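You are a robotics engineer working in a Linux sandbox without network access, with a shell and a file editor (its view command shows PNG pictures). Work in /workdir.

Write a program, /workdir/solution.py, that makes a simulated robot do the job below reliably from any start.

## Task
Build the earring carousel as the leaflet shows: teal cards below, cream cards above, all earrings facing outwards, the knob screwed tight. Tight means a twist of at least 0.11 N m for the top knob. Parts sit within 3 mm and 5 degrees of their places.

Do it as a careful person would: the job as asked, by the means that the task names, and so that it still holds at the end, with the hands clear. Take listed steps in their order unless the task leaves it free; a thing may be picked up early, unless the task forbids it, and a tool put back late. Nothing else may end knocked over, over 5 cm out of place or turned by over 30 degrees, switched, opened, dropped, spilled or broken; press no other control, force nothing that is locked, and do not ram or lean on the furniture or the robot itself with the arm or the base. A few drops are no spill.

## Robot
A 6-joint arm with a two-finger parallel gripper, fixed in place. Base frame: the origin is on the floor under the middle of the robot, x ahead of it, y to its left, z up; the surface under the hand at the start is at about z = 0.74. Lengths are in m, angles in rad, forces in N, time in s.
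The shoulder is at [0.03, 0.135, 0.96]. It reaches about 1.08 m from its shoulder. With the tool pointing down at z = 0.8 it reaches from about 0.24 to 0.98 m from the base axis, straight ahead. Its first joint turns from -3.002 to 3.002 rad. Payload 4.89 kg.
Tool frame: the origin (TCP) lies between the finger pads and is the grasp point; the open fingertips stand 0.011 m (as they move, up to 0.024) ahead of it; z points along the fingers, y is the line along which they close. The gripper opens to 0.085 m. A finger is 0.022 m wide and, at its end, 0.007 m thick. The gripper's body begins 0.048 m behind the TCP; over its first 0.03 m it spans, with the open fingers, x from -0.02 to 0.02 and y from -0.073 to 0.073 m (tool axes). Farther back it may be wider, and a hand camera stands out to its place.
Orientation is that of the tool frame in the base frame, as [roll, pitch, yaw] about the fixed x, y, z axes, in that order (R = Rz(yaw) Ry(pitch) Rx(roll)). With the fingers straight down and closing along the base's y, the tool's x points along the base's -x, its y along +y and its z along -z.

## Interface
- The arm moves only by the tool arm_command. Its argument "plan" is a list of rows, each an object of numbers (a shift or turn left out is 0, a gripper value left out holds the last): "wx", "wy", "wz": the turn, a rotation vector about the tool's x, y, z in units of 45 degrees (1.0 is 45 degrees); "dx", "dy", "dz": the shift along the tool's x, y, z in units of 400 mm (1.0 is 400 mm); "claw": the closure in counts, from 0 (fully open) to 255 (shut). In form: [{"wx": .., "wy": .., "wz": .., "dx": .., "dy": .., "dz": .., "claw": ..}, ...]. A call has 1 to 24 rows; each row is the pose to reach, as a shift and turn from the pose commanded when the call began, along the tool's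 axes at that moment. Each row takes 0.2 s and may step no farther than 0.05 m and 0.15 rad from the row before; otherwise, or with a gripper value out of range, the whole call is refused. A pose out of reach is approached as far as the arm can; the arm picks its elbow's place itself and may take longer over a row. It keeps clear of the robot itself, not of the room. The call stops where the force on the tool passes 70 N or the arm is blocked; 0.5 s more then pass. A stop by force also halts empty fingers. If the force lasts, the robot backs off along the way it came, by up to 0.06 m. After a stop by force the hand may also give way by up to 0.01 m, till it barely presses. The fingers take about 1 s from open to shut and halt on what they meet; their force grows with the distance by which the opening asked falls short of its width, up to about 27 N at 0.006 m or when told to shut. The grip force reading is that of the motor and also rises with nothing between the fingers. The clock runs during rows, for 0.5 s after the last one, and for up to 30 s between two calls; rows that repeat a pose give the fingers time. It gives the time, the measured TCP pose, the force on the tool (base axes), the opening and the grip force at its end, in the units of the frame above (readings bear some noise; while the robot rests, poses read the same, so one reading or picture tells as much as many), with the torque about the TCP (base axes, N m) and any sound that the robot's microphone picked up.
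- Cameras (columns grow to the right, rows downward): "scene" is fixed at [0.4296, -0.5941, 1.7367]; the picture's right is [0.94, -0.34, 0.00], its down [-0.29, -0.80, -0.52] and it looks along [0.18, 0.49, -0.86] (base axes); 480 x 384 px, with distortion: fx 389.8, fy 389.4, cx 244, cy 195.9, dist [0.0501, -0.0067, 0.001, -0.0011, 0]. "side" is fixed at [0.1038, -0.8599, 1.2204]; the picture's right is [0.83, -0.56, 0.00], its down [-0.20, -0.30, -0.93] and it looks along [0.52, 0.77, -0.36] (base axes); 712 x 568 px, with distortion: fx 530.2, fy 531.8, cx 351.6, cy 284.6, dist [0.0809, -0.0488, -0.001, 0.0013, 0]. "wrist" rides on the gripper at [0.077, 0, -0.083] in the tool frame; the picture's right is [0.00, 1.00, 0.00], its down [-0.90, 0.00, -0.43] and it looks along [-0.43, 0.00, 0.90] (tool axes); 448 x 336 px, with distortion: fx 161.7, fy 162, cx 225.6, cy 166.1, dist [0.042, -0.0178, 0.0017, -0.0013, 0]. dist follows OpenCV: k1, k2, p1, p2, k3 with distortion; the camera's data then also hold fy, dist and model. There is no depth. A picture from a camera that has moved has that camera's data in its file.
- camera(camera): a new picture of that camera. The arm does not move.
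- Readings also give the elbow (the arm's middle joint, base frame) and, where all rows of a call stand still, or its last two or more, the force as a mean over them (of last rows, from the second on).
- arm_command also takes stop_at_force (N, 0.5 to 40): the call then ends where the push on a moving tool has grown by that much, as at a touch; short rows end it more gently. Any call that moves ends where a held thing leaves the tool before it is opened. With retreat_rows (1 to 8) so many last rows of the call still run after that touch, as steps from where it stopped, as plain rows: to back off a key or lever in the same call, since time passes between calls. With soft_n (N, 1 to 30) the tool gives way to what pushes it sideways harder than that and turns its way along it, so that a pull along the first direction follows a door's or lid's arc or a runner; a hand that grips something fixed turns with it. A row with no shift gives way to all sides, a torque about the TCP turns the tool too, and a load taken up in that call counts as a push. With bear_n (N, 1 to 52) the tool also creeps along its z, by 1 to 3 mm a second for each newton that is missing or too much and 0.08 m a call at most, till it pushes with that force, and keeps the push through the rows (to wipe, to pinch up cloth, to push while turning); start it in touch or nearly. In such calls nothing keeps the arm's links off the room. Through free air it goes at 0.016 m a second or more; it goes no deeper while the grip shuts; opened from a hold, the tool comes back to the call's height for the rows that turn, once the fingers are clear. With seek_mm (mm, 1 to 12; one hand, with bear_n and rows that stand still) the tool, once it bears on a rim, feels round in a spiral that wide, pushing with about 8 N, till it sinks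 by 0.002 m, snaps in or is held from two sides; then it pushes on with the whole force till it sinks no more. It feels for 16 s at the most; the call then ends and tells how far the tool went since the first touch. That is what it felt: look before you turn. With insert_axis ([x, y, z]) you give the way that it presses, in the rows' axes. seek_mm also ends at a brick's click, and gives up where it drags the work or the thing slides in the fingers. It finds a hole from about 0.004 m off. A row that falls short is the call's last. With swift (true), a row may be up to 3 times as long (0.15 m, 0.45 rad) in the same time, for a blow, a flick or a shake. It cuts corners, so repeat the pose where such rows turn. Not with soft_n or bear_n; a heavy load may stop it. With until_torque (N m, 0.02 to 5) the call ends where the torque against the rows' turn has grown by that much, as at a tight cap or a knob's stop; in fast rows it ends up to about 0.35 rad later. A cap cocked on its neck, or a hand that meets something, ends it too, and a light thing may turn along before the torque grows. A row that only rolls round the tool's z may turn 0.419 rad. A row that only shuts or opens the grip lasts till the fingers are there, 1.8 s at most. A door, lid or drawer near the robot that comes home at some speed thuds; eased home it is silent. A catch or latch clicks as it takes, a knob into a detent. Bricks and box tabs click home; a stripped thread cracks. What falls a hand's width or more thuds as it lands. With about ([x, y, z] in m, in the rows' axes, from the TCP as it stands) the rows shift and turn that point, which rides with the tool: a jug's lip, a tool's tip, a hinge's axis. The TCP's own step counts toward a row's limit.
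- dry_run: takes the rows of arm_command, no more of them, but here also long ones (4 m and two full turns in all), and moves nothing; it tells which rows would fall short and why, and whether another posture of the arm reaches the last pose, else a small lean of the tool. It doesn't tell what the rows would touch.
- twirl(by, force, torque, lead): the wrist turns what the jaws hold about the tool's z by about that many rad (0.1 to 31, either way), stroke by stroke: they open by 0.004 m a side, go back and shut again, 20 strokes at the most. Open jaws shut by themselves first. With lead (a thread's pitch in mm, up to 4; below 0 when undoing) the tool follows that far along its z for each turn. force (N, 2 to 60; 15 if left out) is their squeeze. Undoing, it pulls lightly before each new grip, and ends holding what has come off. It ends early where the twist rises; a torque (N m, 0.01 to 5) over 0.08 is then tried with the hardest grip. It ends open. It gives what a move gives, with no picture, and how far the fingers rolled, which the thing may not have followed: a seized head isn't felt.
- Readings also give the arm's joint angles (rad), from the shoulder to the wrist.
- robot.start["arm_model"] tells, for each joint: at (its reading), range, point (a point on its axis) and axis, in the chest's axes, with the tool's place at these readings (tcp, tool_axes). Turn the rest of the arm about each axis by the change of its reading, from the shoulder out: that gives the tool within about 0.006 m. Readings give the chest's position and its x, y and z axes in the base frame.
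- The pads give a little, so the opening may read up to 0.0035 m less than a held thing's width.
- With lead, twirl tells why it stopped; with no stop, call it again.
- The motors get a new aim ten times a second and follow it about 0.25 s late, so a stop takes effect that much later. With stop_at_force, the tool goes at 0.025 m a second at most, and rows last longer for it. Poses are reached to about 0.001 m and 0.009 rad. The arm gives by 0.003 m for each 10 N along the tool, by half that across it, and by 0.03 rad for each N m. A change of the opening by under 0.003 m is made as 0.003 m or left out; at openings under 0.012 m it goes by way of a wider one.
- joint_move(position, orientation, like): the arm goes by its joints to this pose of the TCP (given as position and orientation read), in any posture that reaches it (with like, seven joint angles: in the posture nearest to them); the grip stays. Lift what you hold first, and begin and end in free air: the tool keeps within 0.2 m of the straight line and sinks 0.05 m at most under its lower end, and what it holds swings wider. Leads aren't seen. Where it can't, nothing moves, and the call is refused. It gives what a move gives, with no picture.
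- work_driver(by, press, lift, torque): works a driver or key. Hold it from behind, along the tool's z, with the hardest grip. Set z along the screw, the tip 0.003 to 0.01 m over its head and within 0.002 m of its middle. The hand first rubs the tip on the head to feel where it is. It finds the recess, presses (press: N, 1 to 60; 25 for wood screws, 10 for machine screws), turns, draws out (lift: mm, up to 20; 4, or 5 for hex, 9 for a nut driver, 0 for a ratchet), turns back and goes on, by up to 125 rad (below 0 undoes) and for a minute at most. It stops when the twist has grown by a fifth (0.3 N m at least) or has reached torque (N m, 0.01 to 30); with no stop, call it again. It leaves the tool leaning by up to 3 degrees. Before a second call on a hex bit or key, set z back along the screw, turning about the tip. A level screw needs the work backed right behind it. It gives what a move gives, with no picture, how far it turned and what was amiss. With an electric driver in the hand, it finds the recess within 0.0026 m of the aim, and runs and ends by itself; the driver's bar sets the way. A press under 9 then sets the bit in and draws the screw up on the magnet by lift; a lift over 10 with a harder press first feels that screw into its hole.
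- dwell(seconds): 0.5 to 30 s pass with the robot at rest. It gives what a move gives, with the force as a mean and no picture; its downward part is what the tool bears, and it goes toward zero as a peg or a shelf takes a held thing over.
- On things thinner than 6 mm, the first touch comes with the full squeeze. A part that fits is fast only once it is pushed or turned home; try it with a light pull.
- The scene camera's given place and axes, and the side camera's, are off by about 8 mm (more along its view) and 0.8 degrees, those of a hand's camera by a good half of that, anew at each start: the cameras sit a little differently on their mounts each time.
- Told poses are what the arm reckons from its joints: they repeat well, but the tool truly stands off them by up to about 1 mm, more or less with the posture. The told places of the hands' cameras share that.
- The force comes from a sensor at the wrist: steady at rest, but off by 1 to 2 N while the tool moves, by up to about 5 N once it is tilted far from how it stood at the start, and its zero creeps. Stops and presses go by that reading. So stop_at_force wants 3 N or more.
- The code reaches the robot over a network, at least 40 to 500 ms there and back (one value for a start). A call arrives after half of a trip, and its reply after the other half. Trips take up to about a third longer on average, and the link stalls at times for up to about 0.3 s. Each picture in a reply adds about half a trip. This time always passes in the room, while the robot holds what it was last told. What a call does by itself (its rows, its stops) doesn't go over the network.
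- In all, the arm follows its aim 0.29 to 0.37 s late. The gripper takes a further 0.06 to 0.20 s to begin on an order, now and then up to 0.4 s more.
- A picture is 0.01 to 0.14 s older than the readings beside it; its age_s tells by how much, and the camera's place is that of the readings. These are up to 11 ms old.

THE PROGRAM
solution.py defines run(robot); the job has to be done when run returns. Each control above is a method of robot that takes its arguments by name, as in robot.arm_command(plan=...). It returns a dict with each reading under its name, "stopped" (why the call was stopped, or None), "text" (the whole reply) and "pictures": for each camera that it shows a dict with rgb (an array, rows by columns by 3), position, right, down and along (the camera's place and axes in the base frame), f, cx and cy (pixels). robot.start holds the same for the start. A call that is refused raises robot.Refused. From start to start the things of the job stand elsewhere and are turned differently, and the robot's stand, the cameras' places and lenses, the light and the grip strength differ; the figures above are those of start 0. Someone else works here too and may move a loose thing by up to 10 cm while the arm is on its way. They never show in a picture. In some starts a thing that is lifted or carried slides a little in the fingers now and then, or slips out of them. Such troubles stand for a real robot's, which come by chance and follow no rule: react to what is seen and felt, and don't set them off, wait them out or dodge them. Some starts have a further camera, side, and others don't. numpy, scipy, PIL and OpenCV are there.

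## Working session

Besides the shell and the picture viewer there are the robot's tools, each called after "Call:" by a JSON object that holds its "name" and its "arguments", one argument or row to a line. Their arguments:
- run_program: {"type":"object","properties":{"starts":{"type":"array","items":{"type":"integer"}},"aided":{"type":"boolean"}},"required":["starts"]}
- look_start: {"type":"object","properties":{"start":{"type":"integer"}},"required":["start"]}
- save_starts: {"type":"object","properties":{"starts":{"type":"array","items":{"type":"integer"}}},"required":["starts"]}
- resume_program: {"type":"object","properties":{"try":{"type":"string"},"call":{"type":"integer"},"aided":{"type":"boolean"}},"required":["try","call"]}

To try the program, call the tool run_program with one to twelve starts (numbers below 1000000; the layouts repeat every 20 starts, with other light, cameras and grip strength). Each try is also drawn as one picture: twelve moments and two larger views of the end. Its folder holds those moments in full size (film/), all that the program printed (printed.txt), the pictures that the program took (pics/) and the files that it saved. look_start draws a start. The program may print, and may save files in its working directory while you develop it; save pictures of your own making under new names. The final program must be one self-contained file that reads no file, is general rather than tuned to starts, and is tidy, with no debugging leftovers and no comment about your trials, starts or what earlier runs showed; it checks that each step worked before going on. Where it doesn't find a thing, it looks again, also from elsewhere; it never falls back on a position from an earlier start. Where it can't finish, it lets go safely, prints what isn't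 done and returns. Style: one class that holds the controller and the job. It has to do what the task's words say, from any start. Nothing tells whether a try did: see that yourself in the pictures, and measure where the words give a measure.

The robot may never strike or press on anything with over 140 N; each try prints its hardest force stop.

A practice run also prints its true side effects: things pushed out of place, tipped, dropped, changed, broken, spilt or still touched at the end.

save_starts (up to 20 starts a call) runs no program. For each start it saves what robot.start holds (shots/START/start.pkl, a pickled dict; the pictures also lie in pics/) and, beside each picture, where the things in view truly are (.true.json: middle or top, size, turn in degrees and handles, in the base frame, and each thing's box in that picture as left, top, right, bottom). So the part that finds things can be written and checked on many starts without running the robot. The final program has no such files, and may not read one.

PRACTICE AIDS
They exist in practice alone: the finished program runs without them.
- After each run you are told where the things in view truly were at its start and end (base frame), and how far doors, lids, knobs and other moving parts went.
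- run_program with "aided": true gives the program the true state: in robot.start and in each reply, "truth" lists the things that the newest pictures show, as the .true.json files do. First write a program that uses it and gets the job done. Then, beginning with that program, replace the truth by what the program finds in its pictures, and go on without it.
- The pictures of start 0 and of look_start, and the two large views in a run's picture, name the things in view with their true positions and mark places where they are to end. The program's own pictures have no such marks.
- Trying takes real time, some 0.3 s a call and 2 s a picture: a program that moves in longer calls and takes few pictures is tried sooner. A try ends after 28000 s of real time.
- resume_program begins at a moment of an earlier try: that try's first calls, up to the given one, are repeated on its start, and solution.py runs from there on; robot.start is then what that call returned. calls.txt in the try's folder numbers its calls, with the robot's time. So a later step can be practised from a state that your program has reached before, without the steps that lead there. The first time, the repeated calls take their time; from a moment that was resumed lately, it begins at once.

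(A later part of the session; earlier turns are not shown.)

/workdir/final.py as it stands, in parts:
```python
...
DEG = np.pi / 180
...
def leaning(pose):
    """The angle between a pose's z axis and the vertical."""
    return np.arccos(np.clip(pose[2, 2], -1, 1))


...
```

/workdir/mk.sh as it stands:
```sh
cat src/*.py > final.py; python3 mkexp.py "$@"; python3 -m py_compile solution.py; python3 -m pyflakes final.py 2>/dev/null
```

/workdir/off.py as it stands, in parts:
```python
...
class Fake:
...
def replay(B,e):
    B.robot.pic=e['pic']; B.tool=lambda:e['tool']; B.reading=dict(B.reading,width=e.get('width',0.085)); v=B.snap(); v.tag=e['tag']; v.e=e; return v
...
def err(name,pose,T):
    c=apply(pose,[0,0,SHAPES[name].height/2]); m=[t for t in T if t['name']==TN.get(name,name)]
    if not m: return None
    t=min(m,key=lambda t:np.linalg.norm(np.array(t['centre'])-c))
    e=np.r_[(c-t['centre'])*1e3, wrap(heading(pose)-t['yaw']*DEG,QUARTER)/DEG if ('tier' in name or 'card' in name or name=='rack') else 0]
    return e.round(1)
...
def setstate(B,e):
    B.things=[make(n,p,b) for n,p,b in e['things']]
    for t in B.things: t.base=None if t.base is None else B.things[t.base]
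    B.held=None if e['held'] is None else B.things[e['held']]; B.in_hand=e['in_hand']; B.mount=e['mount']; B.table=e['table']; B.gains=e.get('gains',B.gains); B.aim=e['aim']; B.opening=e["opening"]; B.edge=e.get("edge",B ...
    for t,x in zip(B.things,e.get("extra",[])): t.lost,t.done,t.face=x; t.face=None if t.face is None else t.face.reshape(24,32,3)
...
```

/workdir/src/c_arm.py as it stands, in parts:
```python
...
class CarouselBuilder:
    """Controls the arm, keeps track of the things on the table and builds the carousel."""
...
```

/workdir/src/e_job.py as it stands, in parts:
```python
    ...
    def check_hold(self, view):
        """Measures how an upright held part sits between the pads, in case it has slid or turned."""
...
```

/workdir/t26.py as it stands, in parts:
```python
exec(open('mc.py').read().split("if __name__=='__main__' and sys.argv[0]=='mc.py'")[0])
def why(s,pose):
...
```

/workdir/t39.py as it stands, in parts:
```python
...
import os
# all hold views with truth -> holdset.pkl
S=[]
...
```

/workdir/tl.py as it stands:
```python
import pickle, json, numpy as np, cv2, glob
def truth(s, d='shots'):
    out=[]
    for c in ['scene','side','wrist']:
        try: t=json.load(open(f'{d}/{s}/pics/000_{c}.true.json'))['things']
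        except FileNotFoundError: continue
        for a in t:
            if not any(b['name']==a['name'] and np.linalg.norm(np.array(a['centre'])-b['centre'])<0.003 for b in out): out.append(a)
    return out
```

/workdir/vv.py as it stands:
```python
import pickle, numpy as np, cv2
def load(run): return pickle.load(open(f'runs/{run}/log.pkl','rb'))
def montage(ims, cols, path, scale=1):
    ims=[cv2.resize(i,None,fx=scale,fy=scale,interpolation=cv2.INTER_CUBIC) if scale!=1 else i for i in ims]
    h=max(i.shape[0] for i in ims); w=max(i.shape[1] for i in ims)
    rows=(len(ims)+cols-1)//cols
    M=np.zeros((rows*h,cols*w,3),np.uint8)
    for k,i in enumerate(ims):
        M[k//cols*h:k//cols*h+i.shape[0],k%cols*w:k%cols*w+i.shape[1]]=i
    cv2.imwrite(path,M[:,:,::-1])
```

```bash
cd /workdir; cat src/d_see.py
```

```text
    # -------------------------------------------------------------------------------------------- seeing

    def snap(self):
        """A picture from the hand's camera. Things in whose place it shows bare table are marked as lost."""
        view = pinhole(self.robot.camera(camera="wrist")["pictures"]["wrist"])
        view.tool = self.tool()
        view.hand = hand_shape(round(np.clip(self.reading["width"], 0, FULL_OPENING) / MM))
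        view.usable = view.valid & ~ndimage.binary_dilation(cover(view, view.hand, inverse(self.mount)), iterations=10)
        view.rgb *= self.gains
        view.table = bare_table(view.rgb, view.usable)
        if self.held:
            self.held.pose = view.tool @ self.in_hand
        for thing in self.things:
            if not (thing.base or thing.lost or thing is self.held) and apart(view.tool, thing.pose, 3) < 0.4:
                pixels = self.surface(view, thing)
                # Glare on brass can look like the table.
                most = 0.7 if thing.model.solids[0].material == "brass" else 0.25
                thing.lost = len(pixels) > 30 and pick_pixels(view.table, pixels).mean() > most
        self.last_view = view
        return view

    def camera(self, view):
        return view.tool @ self.mount

    def in_the_way(self, view, thing):
        """The hand and the other things that may overlap a thing in a view, with their poses in the camera's frame."""
        into = inverse(self.camera(view))

        def cone(other):
            centre = apply(into @ other.pose, other.model.centre)
            return unit(centre), np.arcsin(min(other.model.extent / np.linalg.norm(centre), 1))

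        axis, spread = cone(thing)
        return [(view.hand, inverse(self.mount))] + [
            (other.model, into @ other.pose) for other in self.things
            if other is not thing and not other.lost
            and np.arccos(min(cone(other)[0] @ axis, 1)) < cone(other)[1] + spread]

    def fit(self, group, views, spread, reaches, pivot=None):
        """Finds the motion of a rigid group of things that suits the views best, without making it.

        spread gives the plausible shift and turn along the pivot's axes. Returns the motion, and the numbers of
        edge points that confirm it and that should have.
        """
        if pivot is None:
            pivot = group[0].pose if leaning(group[0].pose) < 10 * DEG else shift(*middle(group[0]))
        free = np.flatnonzero(spread)

        def motion(values):
            return pivot @ nudge(np.eye(6)[:, free] @ values) @ inverse(pivot)

        def placer(into, pose):
            return lambda values: into @ motion(values) @ pose

        sights = [(view, thing.model, placer(inverse(self.camera(view)), thing.pose), self.in_the_way(view, thing))
                  for view in views for thing in group]
        values, confirmed, expected = align(sights, np.asarray(spread)[free], reaches)
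        return motion(values), confirmed, expected

    def surface(self, view, thing):
        return visible_surface(view, thing.model, inverse(self.camera(view)) @ thing.pose, self.in_the_way(view, thing))

    def colours(self, thing, views):
        """The colours that the views show where a thing is thought to be."""
        pixels = [(view, self.surface(view, thing)) for view in views]
        return np.vstack([np.zeros((0, 3))] + [colours_at(view, p[None])[0] for view, p in pixels if len(p)])

    def showing(self, view, thing):
        """How many edge points of a thing a view shows."""
        pose = inverse(self.camera(view)) @ thing.pose
        return sum(len(edge[0]) for edge in visible_edges(view, thing.model, pose, self.in_the_way(view, thing)))

    def riders(self, thing):
        """A thing and all that stands in or on it."""
        return [thing] + [rider for other in self.things if other.base is thing for rider in self.riders(other)]

    def bearer(self, thing):
        """What stands on the table under a thing; the thing itself if it is loose."""
        return self.bearer(thing.base) if thing.base else thing

    def stands(self, thing):
        """Whether a thing stands properly: a card in a slot, any other part upright on the rod or on the table."""
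        on_table = "card" not in thing.name and leaning(thing.pose) < 3 * DEG and thing.pose[2, 3] < self.table + 3 * MM
        return on_table or thing.base is not None

    def displace(self, thing, motion):
        for rider in self.riders(thing):
            rider.pose = motion @ rider.pose

    def measure(self, thing, views, spread=LOOSE, least=0.55):
        """Corrects a thing's pose from views. Returns whether they show it about where it was thought to be."""
        group = [thing] + [rider for rider in self.riders(thing)[1:] if "card" not in rider.name]
        motion, confirmed, expected = self.fit(group, views, spread, (6, 3, 2, 2))
        if confirmed < least * expected + 6:
            return False
        self.displace(thing, motion)
        return True

    def look_at(self, things, distance=0.22, shun=()):
        """Takes a picture from a clear pose that shows these things well, if it can from another side than shun."""
        focus = np.mean([apply(thing.pose, thing.model.solids[0].centre) for thing in things], axis=0)
        obstacles = self.obstacles(self.held)
        best = np.inf, None
        for scale, yaw, tilt in product((1, 1.3, 1.7, 2.4), np.arange(0, 360, 30) * DEG, np.array([-20, 0, 25]) * DEG):
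            camera = hand_at([0, 0, 0], yaw, tilt) @ self.mount @ turn(x=10 * DEG)
            pose = hand_at(focus - scale * distance * camera[:3, 2] - camera[:3, 3], yaw, tilt)
            stale = any(unit(focus - self.camera(view)[:3, 3]) @ camera[:3, 2] > 0.9 for view in shun)
            cost = 100 * (stale + (scale > 2))
            if (cost < best[0] + 50 and self.can_reach(pose)
                    and self.gaps(pose, FULL_OPENING, obstacles, loaded=True).min() > 0.9 * ROOM):
                view = SimpleNamespace(**{**vars(self.last_view), "tool": pose, "hand": hand_shape(85)})
                fronts = [unit(self.camera(view)[:3, 3] - focus) @ thing.pose[:3, 0]
                          for thing in things if "card" in thing.name and thing.base]
                worth = np.mean([np.log(self.showing(view, thing) + 1) for thing in things]) + min(fronts, default=0)
                best = min(best, (cost + self.detour(pose) - worth, pose), key=lambda option: option[0])
        if best[1] is None:
            raise RuntimeError(f"there is no clear view of the {things[0].name}")
        self.travel(best[1], None if self.held else FULL_OPENING)
        return self.snap()

    # -------------------------------------------------------------------------------------------- finding the things

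    def map_table(self, views, height=0.0, masks=None):
        """For each cell at a height over the table: in how many views it lies before bare table, and in any at all."""
        bare, seen = np.zeros(MAP_SIZE), np.zeros(MAP_SIZE)
        for view, mask in zip(views, masks or [view.table for view in views]):
            camera = self.camera(view)
            near = np.linalg.norm(MAP_POINTS - camera[:2, 3], axis=-1) < 1.3 * (camera[2, 3] - self.table - height)
            bare += near & onto_map(view, camera, mask, self.table + height)
            seen += near & onto_map(view, camera, view.usable, self.table + height)
        return bare, seen

    def sweep(self, offset=0.0):
        """Pictures from high above. Places that have turned out not to be over the table are left out."""
        stations = [hand_at([r * np.cos(b), r * np.sin(b), self.table + TALLEST + 0.07], b)
                    for r, step in ((0.46, 36), (0.8, 22)) for b in (np.arange(-4, 4) + offset) * step * DEG]
        stations = [self.within_reach(pose) for pose in stations if abs(heading(pose @ DOWN)) < 85 * DEG]
        stations = list(filter(self.can_reach, stations))
        views = []
        while stations:
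            pose = stations.pop(np.argmin([self.detour(station) for station in stations]))
            bare, seen = self.map_table(views)
            below = np.linalg.norm(MAP_POINTS - pose[:2, 3], axis=-1) < 0.12
            if np.mean(((bare > 0) | (seen == 0))[below]) > 0.3:
                self.travel(pose, None if self.held else FULL_OPENING)
                views.append(self.snap())
        return views

    def spot(self, thing, views):
        """The likeliest place on the table for a thing, as (score, pose). A laden foot is known by its large tier."""
        poses = [(rider, rider.pose) for rider in self.riders(thing)]
        shown = next((rider for rider, _ in poses if rider.name == "large tier"), thing)
        base = shown.model.solids[0]
        bare, seen = self.map_table(views, apply(inverse(thing.pose) @ shown.pose, base.centre)[2])
        taken = np.where(seen > 0, 1 - bare / np.maximum(seen, 1), 1) ** 2
        yaws = np.arange(0, np.pi, 4 * DEG) if thing.name == "rack" else [heading(thing.pose)]
        rest = [other for other in self.things if other.base is None and other is not thing and other is not self.held]

        def rate():
            near = sorted(views, key=lambda view: -len(self.surface(view, shown)) / apart(view.tool, shown.pose, 3))[:4]
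            self.displace(thing, self.fit([shown], near, LOOSE * [1, 1, 0, 0, 0, len(yaws) > 1], (4,))[0])
            colour = likeness(self.colours(shown, near), base.material)
            if colour < 0.2:
                return 0.0, thing.pose
            if "tier" in shown.name:
                self.scan_yaw(shown, near[:2])
            motion, confirmed, expected = self.fit([shown], near, LOOSE, (3, 2, 2))
            return colour * confirmed / (expected + 10), motion @ thing.pose

        found = [(0.0, thing.pose)]
        for point, yaw in footprint_peaks(taken, shown.model, yaws, 6):
            self.displace(thing, shift(*point, self.table) @ turn(z=yaw) @ inverse(thing.pose))
            if not any(overlap(thing, other) for other in rest):
                found.append(rate())
            for rider, pose in poses:
                rider.pose = pose
        return max(found, key=lambda entry: entry[0])

    def scan_yaw(self, tier, views):
        """Turns a tier's model to where its slots meet those in the views."""
        centre, trials = tier.pose, []
        for angle in np.arange(-45, 45, 6) * DEG:
            tier.pose = centre @ turn(z=angle)
            trials.append((sum(self.fit([tier], [view], LOOSE / 3, (2, 2))[1] for view in views), angle))
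        tier.pose = centre
        self.displace(tier, centre @ turn(z=max(trials)[1]) @ inverse(centre))

    def discover(self, names, views, least):
        """Adds the named things to the known ones, the plainest first. Adds views until all are found."""
        wanted = [make(name, np.eye(4)) for name in names]
        offsets = [0.5, 0.25]
        while wanted:
            spots = [self.spot(thing, views) for thing in wanted]
            best = np.argmax([score for score, _ in spots])
            if spots[best][0] > least:
                wanted[best].pose = spots[best][1]
                self.things.append(wanted.pop(best))
            elif offsets:
                views += self.sweep(offsets.pop(0))
            else:
                raise RuntimeError(f"the {wanted[0].name} is nowhere to be seen")

    def calibrate(self, views):
        """Finds the camera's true place on the hand, and the table's height, from many views of the known things."""
        def stand(k, values):
            x, y, yaw = values[7 + 3 * k:10 + 3 * k]
            return shift(x, y, values[6]) @ self.things[k].pose @ turn(z=yaw)

        def placer(view, k):
            return lambda values: inverse(self.camera(view) @ nudge(values[:6])) @ stand(k, values)

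        sights = [(view, thing.model, placer(view, k), self.in_the_way(view, thing))
                  for view in views for k, thing in enumerate(self.things) if apart(view.tool, thing.pose) < 0.45]
        spread = [5 * MM] * 3 + [0.6 * DEG] * 3 + [1 * MM] + [10 * MM, 10 * MM, 5 * DEG] * len(self.things)
        values, confirmed, expected = align(sights, spread, (5, 3, 2, 2))
        for k, thing in enumerate(self.things):
            thing.pose = stand(k, values)
        self.mount = self.mount @ nudge(values[:6])
        self.table += values[6]
        return confirmed / (expected + 1)

    def map_clutter(self, views):
        """Maps all else that stands on the table, as columns that reach as high as the views can't rule out."""
        bare, seen = self.map_table(views)
        regions = ndimage.label(bare > 0)[0]
        points = MAP_POINTS[regions == 1 + np.bincount(regions.ravel())[1:].argmax()]
        self.map_edge(points, views)
        known = np.zeros(MAP_SIZE, bool)
        for thing in self.things:
            known[cells_of(apply(thing.pose, thing.model.skin))] = True
        top_area = hull_of(np.vstack([points, 1.1 * points])) & (self.beyond_edge(MAP_POINTS) < 0)
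        unknown = top_area & (seen > 0) & (bare == 0) & (ndimage.distance_transform_edt(~known) > 5)
        unknown = ndimage.binary_opening(unknown, iterations=2)
        standing, top = unknown, np.zeros(MAP_SIZE)
        for height in np.arange(0.02, TALLEST, 0.02):
            top[standing] = self.table + height
            standing = standing & (self.map_table(views, height)[0] == 0)
        self.clutter_top = ndimage.maximum_filter(top, 2 * int((ROOM + LINK_RADIUS / 2) / CELL) + 1)
        self.clutter_gap = -depth_within(unknown)

    def map_edge(self, points, views):
        """Finds the table's edge that faces the robot: its middle, with x pointing off the table, and its length."""
        corners = cv2.boxPoints(cv2.minAreaRect(points.astype(np.float32))).astype(float)
        middles = (corners + np.roll(corners, 1, axis=0)) / 2
        outward = unit(middles - corners.mean(axis=0))
        side = np.argmin(outward @ corners.mean(axis=0))
        self.edge = shift(*middles[side], self.table) @ turn(z=np.arctan2(*outward[side, ::-1]))
        self.edge_length = np.linalg.norm(corners[side] - corners[side - 1])
        # Seen from beyond the edge, the table's side looks like more of its top.
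        above = [view for view in views if self.beyond_edge(self.camera(view)[:3, 3]) < 0]
        self.edge = self.edge @ shift(self.beyond_edge(points[self.map_table(above)[0][cells_of(points)] > 0]).max())
        motion = self.fit([make("table edge", self.edge)], above, [6 * MM, 0, 0, 0, 0, 1 * DEG], (6, 3, 2))[0]
        self.edge = motion @ self.edge

    def read_rack(self, rack):
        """Adds the cards that stand in a rack, and tells their colours from a look at their faces."""
        if rack.pose[:2, 0] @ rack.pose[:2, 3] > 0:
            rack.pose = rack.pose @ turn(z=np.pi)
        cards = [make("teal card", rack.pose @ seat, rack) for seat in rack.model.seats]
        self.things += cards
        views = []
        while cards and len(views) < 3:
            views.append(self.look_at(cards, 0.26, views))
            self.measure(rack, views)
            for card in cards:
                colours = self.colours(card, views)
                score, colour = max((likeness(colours, colour), colour) for colour in ("teal", "cream"))
                card.name = f"{colour} card" if score > 0.3 and len(colours) > 40 else "other card"
                card.model = SHAPES[card.name] if len(colours) > 40 else card.model
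                card.face = self.face(card, views[-1])
            cards = [card for card in cards if len(self.colours(card, views)) <= 40]

    def survey(self):
        """Finds all the parts and whatever else is on the table, and calibrates the camera on the way."""
        self.things = []
        views = self.sweep()
        self.discover(["foot", "large tier", "small tier"], views, 0.15)
        self.calibrate(views)
        self.discover(["rack", "rack"], views, 0.5)
        self.map_clutter(views)
        close = []
        for _ in range(3):
            close.append(self.look_at([self.named("large tier")], 0.26, close))
        for tier in self.named("large tier"), self.named("small tier"):
            self.scan_yaw(tier, sorted(views + close, key=lambda view: -self.showing(view, tier))[:2])
        if self.calibrate(views + close) < 0.7:
            raise RuntimeError("the pictures do not agree with each other")
        self.discover(["ring", "spacer", "knob"], views, 0.3)
        self.map_clutter(views)
        for rack in [thing for thing in self.things if thing.name == "rack"]:
            self.read_rack(rack)

    def named(self, name):
        return next(thing for thing in self.things if thing.name == name)

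    def find_again(self, thing):
        """Finds a rack or the foot when it is not where it was: first nearby, then all over the table."""
        views, before = [], thing.pose
        for attempt in range(4):
            if attempt < 2:
                views += [self.look_at([thing], 0.36, views)]
            else:
                views += self.sweep(attempt / 4)
            score, pose = self.spot(thing, views)
            if score > 0.35:
                angle = wrap(heading(pose) - heading(before), np.pi) if thing.name == "rack" else 0.0
                self.displace(thing, shift(*(pose - before)[:3, 3]) @ before @ turn(z=angle) @ inverse(before))
                thing.lost = False
                for tier in [rider for rider in self.riders(thing) if "tier" in rider.name]:
                    views.append(self.look_at([tier], 0.24))
                    self.scan_yaw(tier, views[-1:])
                self.measure(thing, views[-2:], least=0.4)
                return
        raise RuntimeError(f"the {thing.name} is nowhere to be seen")

    def weigh_pixels(self, view, thing):
        """Notes in a view how much each pixel speaks for or against a lost thing, and what may hide it there."""
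        view.camera = self.camera(view)
        eye, lines = view.camera[:3, 3], sight_lines(view) @ view.camera[:3, :3].T

        def cells_at(height):
            return cells_of(eye + lines * (height - eye[2]) / np.minimum(lines[..., 2:], -1e-3))

        foreign = depth_within(self.table_top())[cells_at(self.table)] < 4 * MM
        for height in np.arange(self.table + 0.04, eye[2], 0.04):
            foreign |= ((self.clutter_gap < 0) & (self.clutter_top > height))[cells_at(height)]
        rival = np.maximum(view.table, 0.85 * foreign)
        view.depth = np.full(view.valid.shape, np.inf)
        for other in self.things:
            if not other.lost and other is not self.held:
                depth = depth_image(view, other.model, inverse(view.camera) @ other.pose)
                material = other.model.solids[0].material
                alike = resemblance(view.rgb, material) if material else 0.8
                rival = np.maximum(rival, alike * ndimage.binary_dilation(np.isfinite(depth), iterations=2))
                view.depth = np.minimum(view.depth, depth)
        view.evidence = (resemblance(view.rgb, thing.model.solids[0].material) - rival) * view.usable
        view.evidence[[0, -1]] = view.evidence[:, [0, -1]] = 0

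    def free_seats(self, carrier, but=None):
        """The empty slots of a rack or tier."""
        cards = [rider for rider in self.riders(carrier)[1:] if rider is not but]
        return [seat for seat in carrier.model.seats
                if all(apart(card.pose, carrier.pose @ seat) > 20 * MM for card in cards)]

    def guesses(self, thing, views):
        """Poses that suit the views, as (pose, freedom, base): at rest on the table, in a slot, on the rod, anyhow."""
        model, random, foot = thing.model, np.random.default_rng(0), self.named("foot")
        eyes = np.vstack([np.tile(view.camera[:3, 3], (np.sum(view.evidence > 0.4), 1)) for view in views])
        lines = np.vstack([sight_lines(view)[view.evidence > 0.4] @ view.camera[:3, :3].T for view in views])
        if len(lines) < 10:
            return

        def seeds(heights):
            chosen = random.integers(len(lines), size=len(heights))
            runs = (heights - eyes[chosen, 2]) / np.minimum(lines[chosen, 2], -0.1)
            return eyes[chosen] + lines[chosen] * runs[:, None]

        def breed(turns, centres, freedom):
            return best_silhouette(views, model, turns, centres, freedom, self.table), np.array(freedom)

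        yaws = Rotation.from_rotvec(random.uniform(0, 2 * np.pi, (3000, 1)) * [0, 0, 1])
        for tip in [-QUARTER] if "card" in thing.name else [0] if "tier" in thing.name else [0, QUARTER]:
            height = apply(resting(model, turn(y=tip), [0, 0, self.table]), model.centre)[2]
            turns = yaws * Rotation.from_rotvec([0, tip, 0])
            yield *breed(turns, seeds(np.full(3000, height)), [1, 1, 0, 0, 0, 1]), None
        if thing.name == "knob":
            # Its outline is much the same from all sides, so only its place is sought.
            yield *breed(yaws, seeds(self.table + 0.22 * random.random(3000)), [1, 1, 1, 0, 0, 0]), None
        else:
            yield *breed(Rotation.random(12000, 0), seeds(self.table + 0.22 * random.random(12000) ** 3), [1] * 6), None
        if "card" in thing.name:
            for carrier in self.things:
                for seat in self.free_seats(carrier, thing) if hasattr(carrier.model, "seats") else []:
                    yield carrier.pose @ seat, np.zeros(6), carrier
        else:
            heights = random.uniform(SEAT_HEIGHT[thing.name], foot.model.height, (3000, 1)) * [0, 0, 1]
            yield *breed(yaws, foot.pose[:3, 3] + model.centre + heights, [0, 0, 1, 0, 0, 1]), foot

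    def search(self, thing, views):
        """Moves a lost thing's model to where it explains the views best. Returns how well its edges are confirmed."""
        def worth(pose):
            turns, centres = Rotation.from_matrix(pose[None, :3, :3]), apply(pose, [thing.model.centre])
            return np.ravel(silhouette_worth(views, thing.model, turns, centres, self.table))

        best = 0.0, 0.0, thing.pose, None
        for pose, freedom, base in list(self.guesses(thing, views)):
            if worth(pose)[0] < max(0.2 * worth(pose)[1], 1e-4) or np.linalg.norm(pose[:3, 3] - self.shoulder) > 1.1:
                continue
            thing.pose = pose
            near = sorted(views, key=lambda view: -self.showing(view, thing))[:3]
            if "tier" in thing.name:
                self.scan_yaw(thing, near[:2])
            spread = np.where(freedom, [3 * MM] * 3 + [5 * DEG] * 3, [0.5 * MM] * 2 + [0, 0, 0, 0.5 * DEG])
            motion, confirmed, expected = self.fit([thing], near, spread, (4, 3, 2, 2), shift(*middle(thing)))
            share = confirmed / (expected + 5)
            merit = worth(motion @ thing.pose)[0] * (0.3 + share) * (0.85 if freedom[:3].all() else 1)
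            if merit > best[0]:
                best = merit, share, motion @ thing.pose, base
        thing.pose, thing.base = best[2:]
        return best[1]

    def locate(self, thing):
        """Finds a loose part, however it has come to lie: first near where it was, then all over the table."""
        before, views, share = thing.pose, [], 0.0
        below = resting(thing.model, np.eye(4), [*middle(thing)[:2], self.table])
        for attempt in range(12):
            if share < 0.2:
                share, thing.pose, thing.base = 0.0, below, None
            if attempt in (4, 8) and share < 0.4:
                new = self.sweep(attempt / 16)
            else:
                new = [self.look_at([thing], (0.19 if share else 0.27) + thing.model.radius, views[-2:])]
            for view in new:
                self.weigh_pixels(view, thing)
            views += new
            aimed, share = middle(thing), self.search(thing, views)
            steady = attempt and len(new) == 1 and np.linalg.norm(middle(thing) - aimed) < 40 * MM
            if steady and share > 0.72 - 0.045 * attempt:
                thing.lost = False
                self.orient(thing, views[-2:], before)
                return
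        thing.pose, thing.base = below, None
        raise RuntimeError(f"the {thing.name} is nowhere to be seen")

    def face(self, card, view):
        """The front of a card as a view shows it: log colours against its ground colour, nan where it is not seen."""
        pose = inverse(self.camera(view)) @ card.pose
        eye = inverse(pose)[:3, 3]
        points = np.array(list(product([1], np.arange(-23, 24, 2), np.arange(3, 66, 2)))) * MM
        pixels = project(view, apply(pose, points))
        seen = pick_pixels(view.valid, pixels) & unhidden(points, eye, pose, self.in_the_way(view, card), 2 * MM)
        if seen.sum() < 100 or unit(eye - card.model.centre)[0] < 0.25:
            return np.full((24, 32, 3), np.nan)
        colours = np.log(np.maximum(colours_at(view, pixels[None])[0], 0) + 10)
        return np.where(seen[:, None], colours - np.median(colours[seen], axis=0), np.nan).reshape(24, 32, 3)

    def orient(self, thing, views, before):
        """Settles which end of a part is its top and which side of a card its front, where the outline can't tell."""
        if "tier" in thing.name:
            return
        poses, merits = [thing.pose @ half for half in turned_over(thing.model)], []
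        for thing.pose in poses:
            if "card" in thing.name:
                faces = [face for face in (self.face(thing, view) for view in views) if np.isfinite(face).any()]
                merit = max((correlation(face, thing.face) - 0.35 for face in faces), default=0.0)
                merits.append(merit - 0.02 * np.linalg.norm(step_between(before, thing.pose)[3:]))
            else:
                merits.append(0.01 * thing.pose[2, 2] + (thing.name == "knob") * self.hole_shows(thing, views))
        thing.pose = poses[np.argmax(merits)]

    def hole_shows(self, knob, views):
        """Above zero if the views show the knob's hole where it should be, or no hole on its top."""
        total = 0.0
        for view, (height, sign) in product(views, [(0.0, -1), (knob.model.height, 1)]):
            pose = inverse(self.camera(view)) @ knob.pose @ shift(z=height)
            if sign * unit(inverse(pose)[:3, 3])[2] > 0.25:
                rings = [cylinder(radius, 0, 0) for radius in (1, 8)]
                inner, outer = (np.median(colours_at(view, project(view, apply(pose, ring))[None])) for ring in rings)
                total += sign * (inner / outer - 0.75)
        return total

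    def find_lost(self):
        for thing in sorted(self.things, key=lambda thing: -thing.model.extent):
            if thing.lost:
                self.find_again(thing) if thing.name in ("foot", "rack") else self.locate(thing)
```

```bash
cd /workdir; cat src/a_geom.py; cat mkexp.py; cat ls.sh
```

```text
"""Builds the earring carousel: ring, large tier, teal cards, spacer, small tier, knob, cream cards.

Every part is a set of convex prisms. The same models serve to measure the parts in the hand camera's
pictures, to plan grips and paths that touch nothing, and to check each step. Poses are 4 x 4 matrices.
A part's origin is the middle of its underside, and a card's earrings face along its x axis.
"""
import re
from functools import lru_cache, partial
from itertools import product, takewhile
from types import SimpleNamespace

import cv2
import numpy as np
from scipy import ndimage, sparse
from scipy.spatial import ConvexHull, cKDTree
from scipy.spatial.distance import cdist
from scipy.spatial.transform import Rotation

MM = 0.001
DEG = np.pi / 180
QUARTER = np.pi / 2
DOWN = np.diag([-1.0, 1.0, -1.0, 1.0])


# ------------------------------------------------------------------------------------------------ poses

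def shift(x=0.0, y=0.0, z=0.0):
    pose = np.eye(4)
    pose[:3, 3] = x, y, z
    return pose


def turn(x=0.0, y=0.0, z=0.0):
    """The pose that turns by this rotation vector."""
    pose = np.eye(4)
    pose[:3, :3] = cv2.Rodrigues(np.array([x, y, z], float))[0]
    return pose


def nudge(step):
    """The pose for a six-vector of shift and rotation vector."""
    return shift(*step[:3]) @ turn(*step[3:])


def inverse(pose):
    return np.linalg.inv(pose)


def step_between(a, b):
    """The six-vector that leads from pose a to pose b, along a's axes."""
    delta = inverse(a) @ b
    return np.r_[delta[:3, 3], Rotation.from_matrix(delta[:3, :3]).as_rotvec()]


def between(a, b, stride, angle):
    """Even steps from pose a to pose b, none longer than this stride or angle."""
    step = step_between(a, b)
    count = int(max(np.linalg.norm(step[:3]) / stride, np.linalg.norm(step[3:]) / angle)) + 1
    return [a @ nudge(step * k / count) for k in range(1, count + 1)]


def separation(a, b):
    """How far two poses differ, a radian counting as 50 mm."""
    return np.linalg.norm(step_between(a, b) * np.repeat([1, 50 * MM], 3))


def nearest_on(path, pose):
    """The pose on a path, or just beyond it, that comes nearest to a pose."""
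    a, b = min(zip(path, path[1:]), key=lambda ends: separation(ends[0], pose) + separation(ends[1], pose))
    return min((a @ nudge(share * step_between(a, b)) for share in np.linspace(-1, 2, 151)),
               key=lambda option: separation(option, pose))


def apply(pose, points):
    return np.asarray(points) @ pose[:3, :3].T + pose[:3, 3]


def unit(vectors):
    return vectors / (np.linalg.norm(vectors, axis=-1, keepdims=True) + 1e-12)


def wrap(angle, period=2 * np.pi):
    return (angle + period / 2) % period - period / 2


def heading(pose):
    return np.arctan2(pose[1, 0], pose[0, 0])


def apart(a, b, axes=2):
    """The level distance between two poses, or with three axes the whole distance."""
    return np.linalg.norm(a[:axes, 3] - b[:axes, 3])


def leaning(pose):
    """The angle between a pose's z axis and the vertical."""
    return np.arccos(np.clip(pose[2, 2], -1, 1))


def centred(pose):
    """A part's pose in the tool frame once the pads have brought its axis midway between them."""
    upright = turn(*np.cross(pose[:3, 2], unit(pose[:3, 2] * [1, 0, 1])))
    return shift(*pose[:3, 3] * [1, 0, 1]) @ upright @ shift(*-pose[:3, 3]) @ pose


def hand_at(point, yaw, tilt=0.0):
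    """The tool at a point, fingers down. Yaw 0 has the camera towards -x; a positive tilt lowers the camera."""
    return shift(*point) @ turn(z=yaw) @ turn(y=-tilt) @ DOWN


# ------------------------------------------------------------------------------------------------ shapes, sizes in mm

def prism(outline, bottom, top):
    """Corners of an upright prism: first those of the bottom face, then those of the top face."""
    outline = np.asarray(outline, float)
    return np.vstack([np.c_[outline, np.full(len(outline), z)] for z in (bottom, top)]) * MM


def cylinder(radius, bottom, top):
    angles = np.linspace(0, 2 * np.pi, 64 if radius > 50 else 24, endpoint=False)
    return prism(radius * np.c_[np.cos(angles), np.sin(angles)], bottom, top)


def block(x0, x1, y0, y1, bottom, top):
    return prism([(x0, y0), (x1, y0), (x1, y1), (x0, y1)], bottom, top)


def skin(corners, gap):
    """Points on a prism's surface, about gap apart."""
    def between(a, b):
        count = int(np.linalg.norm(b - a, axis=1).max() / gap) + 2
        return (a + np.linspace(0, 1, count)[:, None, None] * (b - a)).reshape(-1, 3)

    low, high = (between(face, np.roll(face, 1, axis=0)) for face in np.split(corners, 2))
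    points = np.vstack([corners, low, high, between(low, high),
                        between(low, low.mean(axis=0)), between(high, high.mean(axis=0))])
    return points[np.unique(np.round(points / gap), axis=0, return_index=True)[1]]


def solid(corners, material=None, gap=4 * MM):
    """A convex prism. Its outline is looked for in pictures only if it has a material."""
    centre = corners.mean(axis=0)
    return SimpleNamespace(corners=corners, material=material, skin=skin(corners, gap), centre=centre,
                           radius=np.linalg.norm(corners - centre, axis=1).max(),
                           planes=np.unique(ConvexHull(corners).equations.round(6), axis=0))


def shape(solids, rims=(), **sizes):
    """A rigid model: its solids, and as (corners, kind) the rims of holes, slots and bright patches on their tops."""
    points = np.vstack([part.skin for part in solids])
    centre = (points.min(axis=0) + points.max(axis=0)) / 2
    return SimpleNamespace(solids=solids, rims=list(rims), skin=points, centre=centre,
                           extent=np.linalg.norm(points - centre, axis=1).max(), **sizes)


def tier_shape(radius, orbit, height):
    quarters = [turn(z=k * QUARTER) for k in range(4)]
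    pockets = [solid(apply(q, block(orbit - 6, orbit + 6, -30, 30, 6, 21)), "walnut") for q in quarters]
    holes = [apply(q, block(orbit - 2.8, orbit + 2.8, -27.1, 27.1, 21, 21)) for q in quarters]
    holes.append(cylinder(5.5, height, height))
    return shape([solid(cylinder(radius, 0, 6), "walnut"), solid(cylinder(16, 6, height), "walnut")] + pockets,
                 [(hole, "hollow") for hole in holes], radius=radius * MM, height=height * MM, width=32.8 * MM,
                 hold=(height - 25) * MM, waist=(height - 13) * MM, sag=20 * MM,
                 seats=[q @ shift(orbit * MM, 0, 6 * MM) for q in quarters])


def rack_shape():
    places = [68 * k for k in range(-2, 3)]
    return shape([solid(block(-25, 25, -170, 170, 0, 7.5), "oak")]
                 + [solid(block(-6, 6, y - 30, y + 30, 8, 23)) for y in places],
                 radius=25 * MM, height=23 * MM, seats=[shift(0, y * MM, 8 * MM) for y in places])


def card_shape(colour):
    return shape([solid(block(-1, 1, -26, 26, 0, 68), colour)], radius=26 * MM, height=68 * MM, width=2 * MM,
                 hold=54 * MM, sag=9 * MM)


def round_shape(radius, height, material, hold, bore=None):
    """A cylinder. Its ends are bevelled, so its outline is that of a slightly shorter one."""
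    rims = [(cylinder(bore, height, height), "hollow")] if bore else []
    if material == "brass":
        rims.append((cylinder(radius - 0.4, height - 0.2, height - 0.2), "brass top"))
    return shape([solid(cylinder(radius, 0.8, height - 0.8), material)], rims,
                 radius=radius * MM, height=height * MM, width=(2 * radius + 0.8) * MM, hold=hold * MM,
                 waist=height / 2 * MM, sag=min(height - hold - 2, 20) * MM)


SHAPES = {
    "foot": shape([solid(cylinder(69.2, 0, 15.5), "black"), solid(cylinder(5, 16, 191)), solid(cylinder(3, 191, 203))],
                  radius=70 * MM, height=203 * MM),
    "ring": round_shape(16, 10, "brass", hold=2, bore=5.5),
    "large tier": tier_shape(75, 58, 40),
    "spacer": round_shape(10.8, 55, "walnut", hold=30, bore=5.5),
    "small tier": tier_shape(58, 40, 70),
    "knob": round_shape(12.4, 18, "brass", hold=4),
    "rack": rack_shape(),
    "teal card": card_shape("teal"),
    "cream card": card_shape("cream"),
    "other card": card_shape(None),
    "table edge": shape([solid(block(-60, 0, -600, 600, -0.1, 0), "table")]),
}
SEAT_HEIGHT = {"ring": 16 * MM, "large tier": 26 * MM, "spacer": 66 * MM, "small tier": 121 * MM, "knob": 192 * MM}
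STUD_LENGTH = 12 * MM
SLOT_DEPTH = 15 * MM
FULL_OPENING = 85 * MM


def make(name, pose, base=None):
    """A thing in the world. Its base is the rack, tier or foot that it sits in or on, or None if it is loose."""
    return SimpleNamespace(name=name, model=SHAPES[name], pose=pose, base=base, lost=False, done=False, face=None)


def middle(thing):
    return apply(thing.pose, thing.model.centre)


def resting(model, rotation, point):
    """The pose in which a model, so turned, rests on a level top with its middle over a point of that top."""
    pose = rotation @ shift(*-model.centre)
    return shift(*point) @ shift(z=-apply(pose, model.skin)[:, 2].min()) @ pose


def turned_over(model):
    """The half turns about a model's middle: none, and about its x, y and z."""
    return [shift(*model.centre) @ turn(*np.pi * axis) @ shift(*-model.centre) for axis in np.eye(4, 3, -1)]


def overlap(a, b):
    """Whether the middle of either of two upright things lies over the other's base, or nearly."""
    def outside(inner, outer):
        planes = outer.model.solids[0].planes
        return (planes[np.abs(planes[:, 2]) < 0.5] @ inverse(outer.pose) @ inner.pose[:, 3]).max()

    return min(outside(a, b), outside(b, a)) < 10 * MM


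def fingertip(opening):
    """How far the fingertips stand ahead of the TCP: they swing forward as they close."""
    return np.sqrt((57.5 * MM) ** 2 - (opening / 2 - 5.5 * MM) ** 2) - 33 * MM


def pointing_at(point, yaw, tilt):
    """The shut hand with the lowest edge of its fingertips at a point."""
    return hand_at(point, yaw, tilt) @ shift(-np.sign(tilt) * 11 * MM, 0, -fingertip(0))


@lru_cache(maxsize=None)
def hand_shape(opening):
    """The gripper in the tool frame, at an opening given in mm."""
    def across(outline, half_width):
        return prism(outline, -half_width, half_width)[:, [2, 0, 1]]

    def lengthwise(outline, half_width):
        return prism(outline, -half_width, half_width)[:, [0, 2, 1]]

    half, tip = opening / 2, fingertip(opening * MM) / MM
    knuckle = np.array([62 + 7 * (opening / 85) ** 0.5 + 1, -62 - 28 * opening / 85])
    pads, backs, links = [], [], []
    for side in (np.array([1, 1]), np.array([-1, 1])):
        pad = [(half, tip), (half + 7, tip), (half + 7, tip - 37.5), (half, tip - 37.5)]
        back = [(half + 7, tip - 6), (half + 14, tip - 7), (half + 14, tip - 40), (half + 7, tip - 40)]
        link = [(half + 1, tip - 38), (half + 30, tip - 42), knuckle + (5 * opening / 85, 4),
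                knuckle - (6, 6), (30, -92), (7, -80)]
        pads.append(solid(across(np.array(pad) * side, 11), "black"))
        backs.append(solid(across(np.array(back) * side, 8)))
        links.append(solid(across(np.array(link) * side, 18), gap=8 * MM))
    palm = solid(across([(-20, -48), (20, -48), (43, -83), (38, -105), (-38, -105), (-43, -83)], 18), gap=8 * MM)
    rear = [solid(corners, gap=8 * MM) for corners in (
        cylinder(39, -190, -104),
        block(-56, -30, -17, 17, -123, -85),
        lengthwise([(77, -118), (100, -107), (90, -84), (63, -97)], 14),
        lengthwise([(36, -130), (72, -114), (68, -104), (36, -119)], 6))]
    return shape(pads + backs + links + [palm], fingers=np.vstack([s.skin for s in pads + backs]),
                 body=np.vstack([s.skin for s in links + [palm] + rear]))
# usage: mk.sh "dict(drops={'card':1},steps=2)" run:view:skip[:s]   (":s" = from scratch, not resumed)
import sys,pickle,zlib,base64,numpy as np
exp=eval(sys.argv[1]) if len(sys.argv)>1 else {}
states=[]
for a in sys.argv[2:]:
    p=a.split(':'); L=pickle.load(open(f'runs/{p[0]}/log.pkl','rb')); V=L['views']
    n=int(p[0].split('start')[1])
    st0=pickle.load(open(f'shots/{n if n<20 else n%20}/start.pkl','rb'))
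    scratch=len(p)>3
    k=int(p[1]) if p[1] else next(k for k,v in enumerate(V) if v['tag'] in('pick','grasp'))
    e={a:b for a,b in V[k].items() if a not in('pic','truth')}
    e['start']={'pictures':{'wrist':st0['pictures']['wrist']},'arm_model':st0['arm_model'],'chest position':st0['chest position']}
    e['maps']=tuple(m if m.dtype==bool else m.astype(np.float16).astype(np.float32) for m in L['maps']); e['resume']=not scratch
    e['at']=st0['position'] if scratch else e['tool'][:3,3]; e['skip']=int(p[2]) if p[2] else e['step']
    print(a,'view',k,'call',e['n'],'skip',e['skip']); states.append(e)
exp['states']=states
open('solution.py','w').write(open('final.py').read()+'\nimport pickle,zlib,base64\nEXP=pickle.loads(zlib.decompress(base64.b64decode(%r)))\n'%base64.b64encode(zlib.compress(pickle.dumps(exp)))+open('dev_wrap.py').read())
# usage: ls.sh run  - story of a run
sed 's/  */ /g' runs/$1/log.txt | grep -E "${2:-STEP|INJECT|PRINT|LOCATED|PICK|let go|DRAG|POKE|LOST|Error|real}" | cut -c1-${3:-135}
```

```bash
cd /workdir; grep -n "^SLIDE\|^LOOSE\|^SLACK\|_OFFSETS =" -A1 src/*.py; sed -n '/^def align/,/^def [b-z]/p' src/b_vision.py; cat > t40.py <<'EOF'
exec(open('off.py').read())
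from multiprocessing import Pool
S=pickle.load(open('holdset.pkl','rb'))
def one(i):
    e=S[i]; B=CarouselBuilder(Fake(int(e['run'].split('start')[1]))); setstate(B,e['v'])
    if e['slid']: B.in_hand=e['in_hand']
    v=replay(B,e['v']); t=B.held; before=err(t.name,t.pose,[e['a']]); t0=time.process_time(); lean0=leaning(t.pose)
    B.check_hold(v); after=err(t.name,t.pose,[e['a']])
    return e['run'],e['k'],t.name,e['slid'],before,after,round(leaning(t.pose)/DEG,1),e['a']['tilt'],round(time.process_time()-t0,1)
if __name__=='__main__':
    R=Pool(4).map(one,range(len(S)))
    for r in R:
        if r[3] or np.abs(r[5][:2]).max()>1.3 or abs(r[5][2])>2: print(*r)
    for n in ('ring','large tier','spacer','small tier','knob'):
        A=np.array([r[5] for r in R if r[2]==n and not r[3]]); A0=np.array([r[4] for r in R if r[2]==n and not r[3]])
        print(n,len(A),'rms before',np.sqrt((A0**2).mean(0)),'after',np.sqrt((A**2).mean(0)),'cpu',np.mean([r[-1] for r in R if r[2]==n]).round(1))
EOF
nproc; time OMP_NUM_THREADS=1 python3 t40.py
```

```text
src/c_arm.py:32:LOOSE = np.array([10 * MM, 10 * MM, 0, 0, 0, 5 * DEG])
src/c_arm.py:33:SLACK = np.array([0.3 * MM, 1 * MM, 0.5 * MM, 0.5 * DEG, 1 * DEG, 0.5 * DEG])
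src/c_arm.py:34:SLIDE = np.array([0.3 * MM, 0.3 * MM, 3 * MM, 0, 0.5 * DEG, 5 * DEG])
src/c_arm.py-35-# Where to try next, in mm, when a part lands on a rim.
src/c_arm.py:36:ROUND_OFFSETS = [(0, 0)] * 2 + [(r * np.cos(a), r * np.sin(a)) for r in (1.3, 2.6) for a in np.arange(0, 6, 1.05) + r]
src/c_arm.py:37:CARD_OFFSETS = sorted(product((0, -1.9, 1.9), 1.5 * np.arange(-5, 6)), key=lambda at: np.abs(at) @ [2.7, 1])[:25]
src/c_arm.py-38-
def align(sights, spread, reaches):
    """Fits parameters so that models' edges meet those in the pictures.

    A sight is (view, model, place, others): place(parameters) is the model's pose in the camera's frame.
    spread is how far each parameter may plausibly be from zero. Glare and blur make all edges of a material seem
    to lie a little farther in or out, so that is fitted along. Returns the parameters, the number of edge points
    that were confirmed and the number that should have been.
    """
    count = len(spread)
    values, firmness = np.zeros(count), np.r_[spread, np.full(len(CONTRAST), 0.5)] ** -2
    for reach in reaches:
        rows, misses, expected = [np.zeros((0, len(firmness)))], [np.zeros(0)], 0
        for view, model, place, others in sights:
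            pose = place(values)
            varied = [place(values + 1e-5 * change) for change in np.eye(count)]
            for points, normals, material in visible_edges(view, model, pose, others, hollows=reach <= 3):
                pixels = project(view, apply(pose, points))
                miss, found = find_edges(view, pixels, normals, material, reach)
                slopes = [((project(view, apply(p, points)) - pixels) * normals).sum(axis=1) / 1e-5 for p in varied]
                rows.append(np.transpose(slopes + [np.full(len(miss), m == material) for m in CONTRAST])[found])
                misses.append(miss[found])
                expected += len(miss)
        rows, misses = np.vstack(rows), np.concatenate(misses)
        change = np.zeros(len(firmness))
        for scale in np.geomspace(reach, max(0.35, reach / 6), 5):
            weights = 1 / (1 + ((misses - rows @ change) / scale) ** 2) / 0.5 ** 2
            change = np.linalg.solve(rows.T * weights @ rows + np.diag(firmness),
                                     rows.T * weights @ misses - np.r_[values, np.zeros(len(CONTRAST))] * firmness)
        values = values + change[:count]
    return values, np.sum(np.abs(misses) < 0.9), expected


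def even_regions(rgb, usable):
2
051_start120 16 ring False [-2.5  0.3 -0.5  0. ] [-2.4  0.7 -0.5  0. ] 0.2 0 0.0
051_start120 17 ring False [ 0.5  1.7 -0.1  0. ] [ 0.5  1.7 -0.1  0. ] 0.2 0 0.0
051_start122 16 ring False [-1.7 -0.8  0.4  0. ] [-1.7 -1.   0.4  0. ] 0.3 0 0.0
051_start124 17 ring True [0.8 2.5 1.3 0. ] [0.8 2.5 1.3 0. ] 0.1 6 0.0
051_start124 69 knob False [ 0.3  1.1 -0.7  0. ] [-0.1  1.5 -0.7  0. ] 0.3 0 0.0
051_start125 15 ring False [-2.  -1.4  1.2  0. ] [-2.  -1.4  1.2  0. ] 0.1 0 0.0
051_start125 16 ring False [-1.8 -1.7  0.8  0. ] [-1.4 -1.9  0.8  0. ] 0.3 0 0.0
052_start126 87 knob False [-1.7  0.2 -0.5  0. ] [-1.6  0.1 -0.5  0. ] 0.3 0 0.0
052_start127 64 knob False [ 0.5 -0.6 -0.6  0. ] [ 0.6 -0.7 -2.2  0. ] 0.1 0 0.1
052_start130 48 spacer False [-1.4 -2.2  0.   0. ] [-1.6 -1.9  0.   0. ] 0.2 0 0.0
052_start131 16 ring False [-2.1  0.5  0.1  0. ] [-2.1  0.6  0.1  0. ] 0.3 1 0.0
052_start131 17 ring False [-0.6  1.7  0.2  0. ] [-0.6  1.7  0.2  0. ] 0.2 1 0.0
052_start131 57 knob False [-1.4 -0.5  0.3  0. ] [-1.4 -0.5  0.3  0. ] 0.2 0 0.1
052_start132 15 ring False [-2.5  1.   0.   0. ] [-2.5  1.1  0.   0. ] 0.2 0 0.0
052_start132 16 ring False [-1.6  1.4  0.9  0. ] [-1.5  1.4  0.9  0. ] 0.5 0 0.0
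052_start132 20 large tier False [-1.   1.4  0.4  0.4] [-0.7  1.5  0.4  0.2] 0.6 0 0.4
052_start133 21 large tier True [3.8 3.5 1.2 6.8] [3.8 3.5 1.2 6.8] 0.5 0 0.4
052_start135 15 ring False [-1.7 -0.4  0.2  0. ] [-1.7 -0.4  0.2  0. ] 0.1 0 0.0
052_start135 25 large tier True [ 0.6 -0.6  5.  -0.1] [ 1.1 -0.2  0.5 -0. ] 1.6 2 0.4
052_start135 64 knob True [0.1 0.7 2.3 0. ] [0.4 0.6 2.3 0. ] 0.1 0 0.1
052_start137 15 ring False [-1.6  0.1  0.6  0. ] [-1.6  0.1  0.6  0. ] 0.1 0 0.0
052_start137 16 ring False [-1.5 -0.7  0.5  0. ] [-1.5 -0.7  0.5  0. ] 0.1 0 0.0
ring 36 rms before [1.14 0.79 0.56 0.  ] after [1.11 0.83 0.56 0.  ] cpu 0.0
large tier 37 rms before [0.59 0.55 0.56 0.32] after [0.65 0.6  0.56 0.35] cpu 0.3
spacer 36 rms before [0.49 0.71 0.53 0.  ] after [0.5  0.71 0.53 0.  ] cpu 0.1
small tier 38 rms before [0.47 0.55 0.51 0.53] after [0.47 0.62 0.51 0.28] cpu 0.1
knob 39 rms before [0.51 0.48 0.71 0.  ] after [0.52 0.54 0.73 0.  ] cpu 0.1
real	0m22.079s
user	0m40.653s
sys	0m1.554s
```

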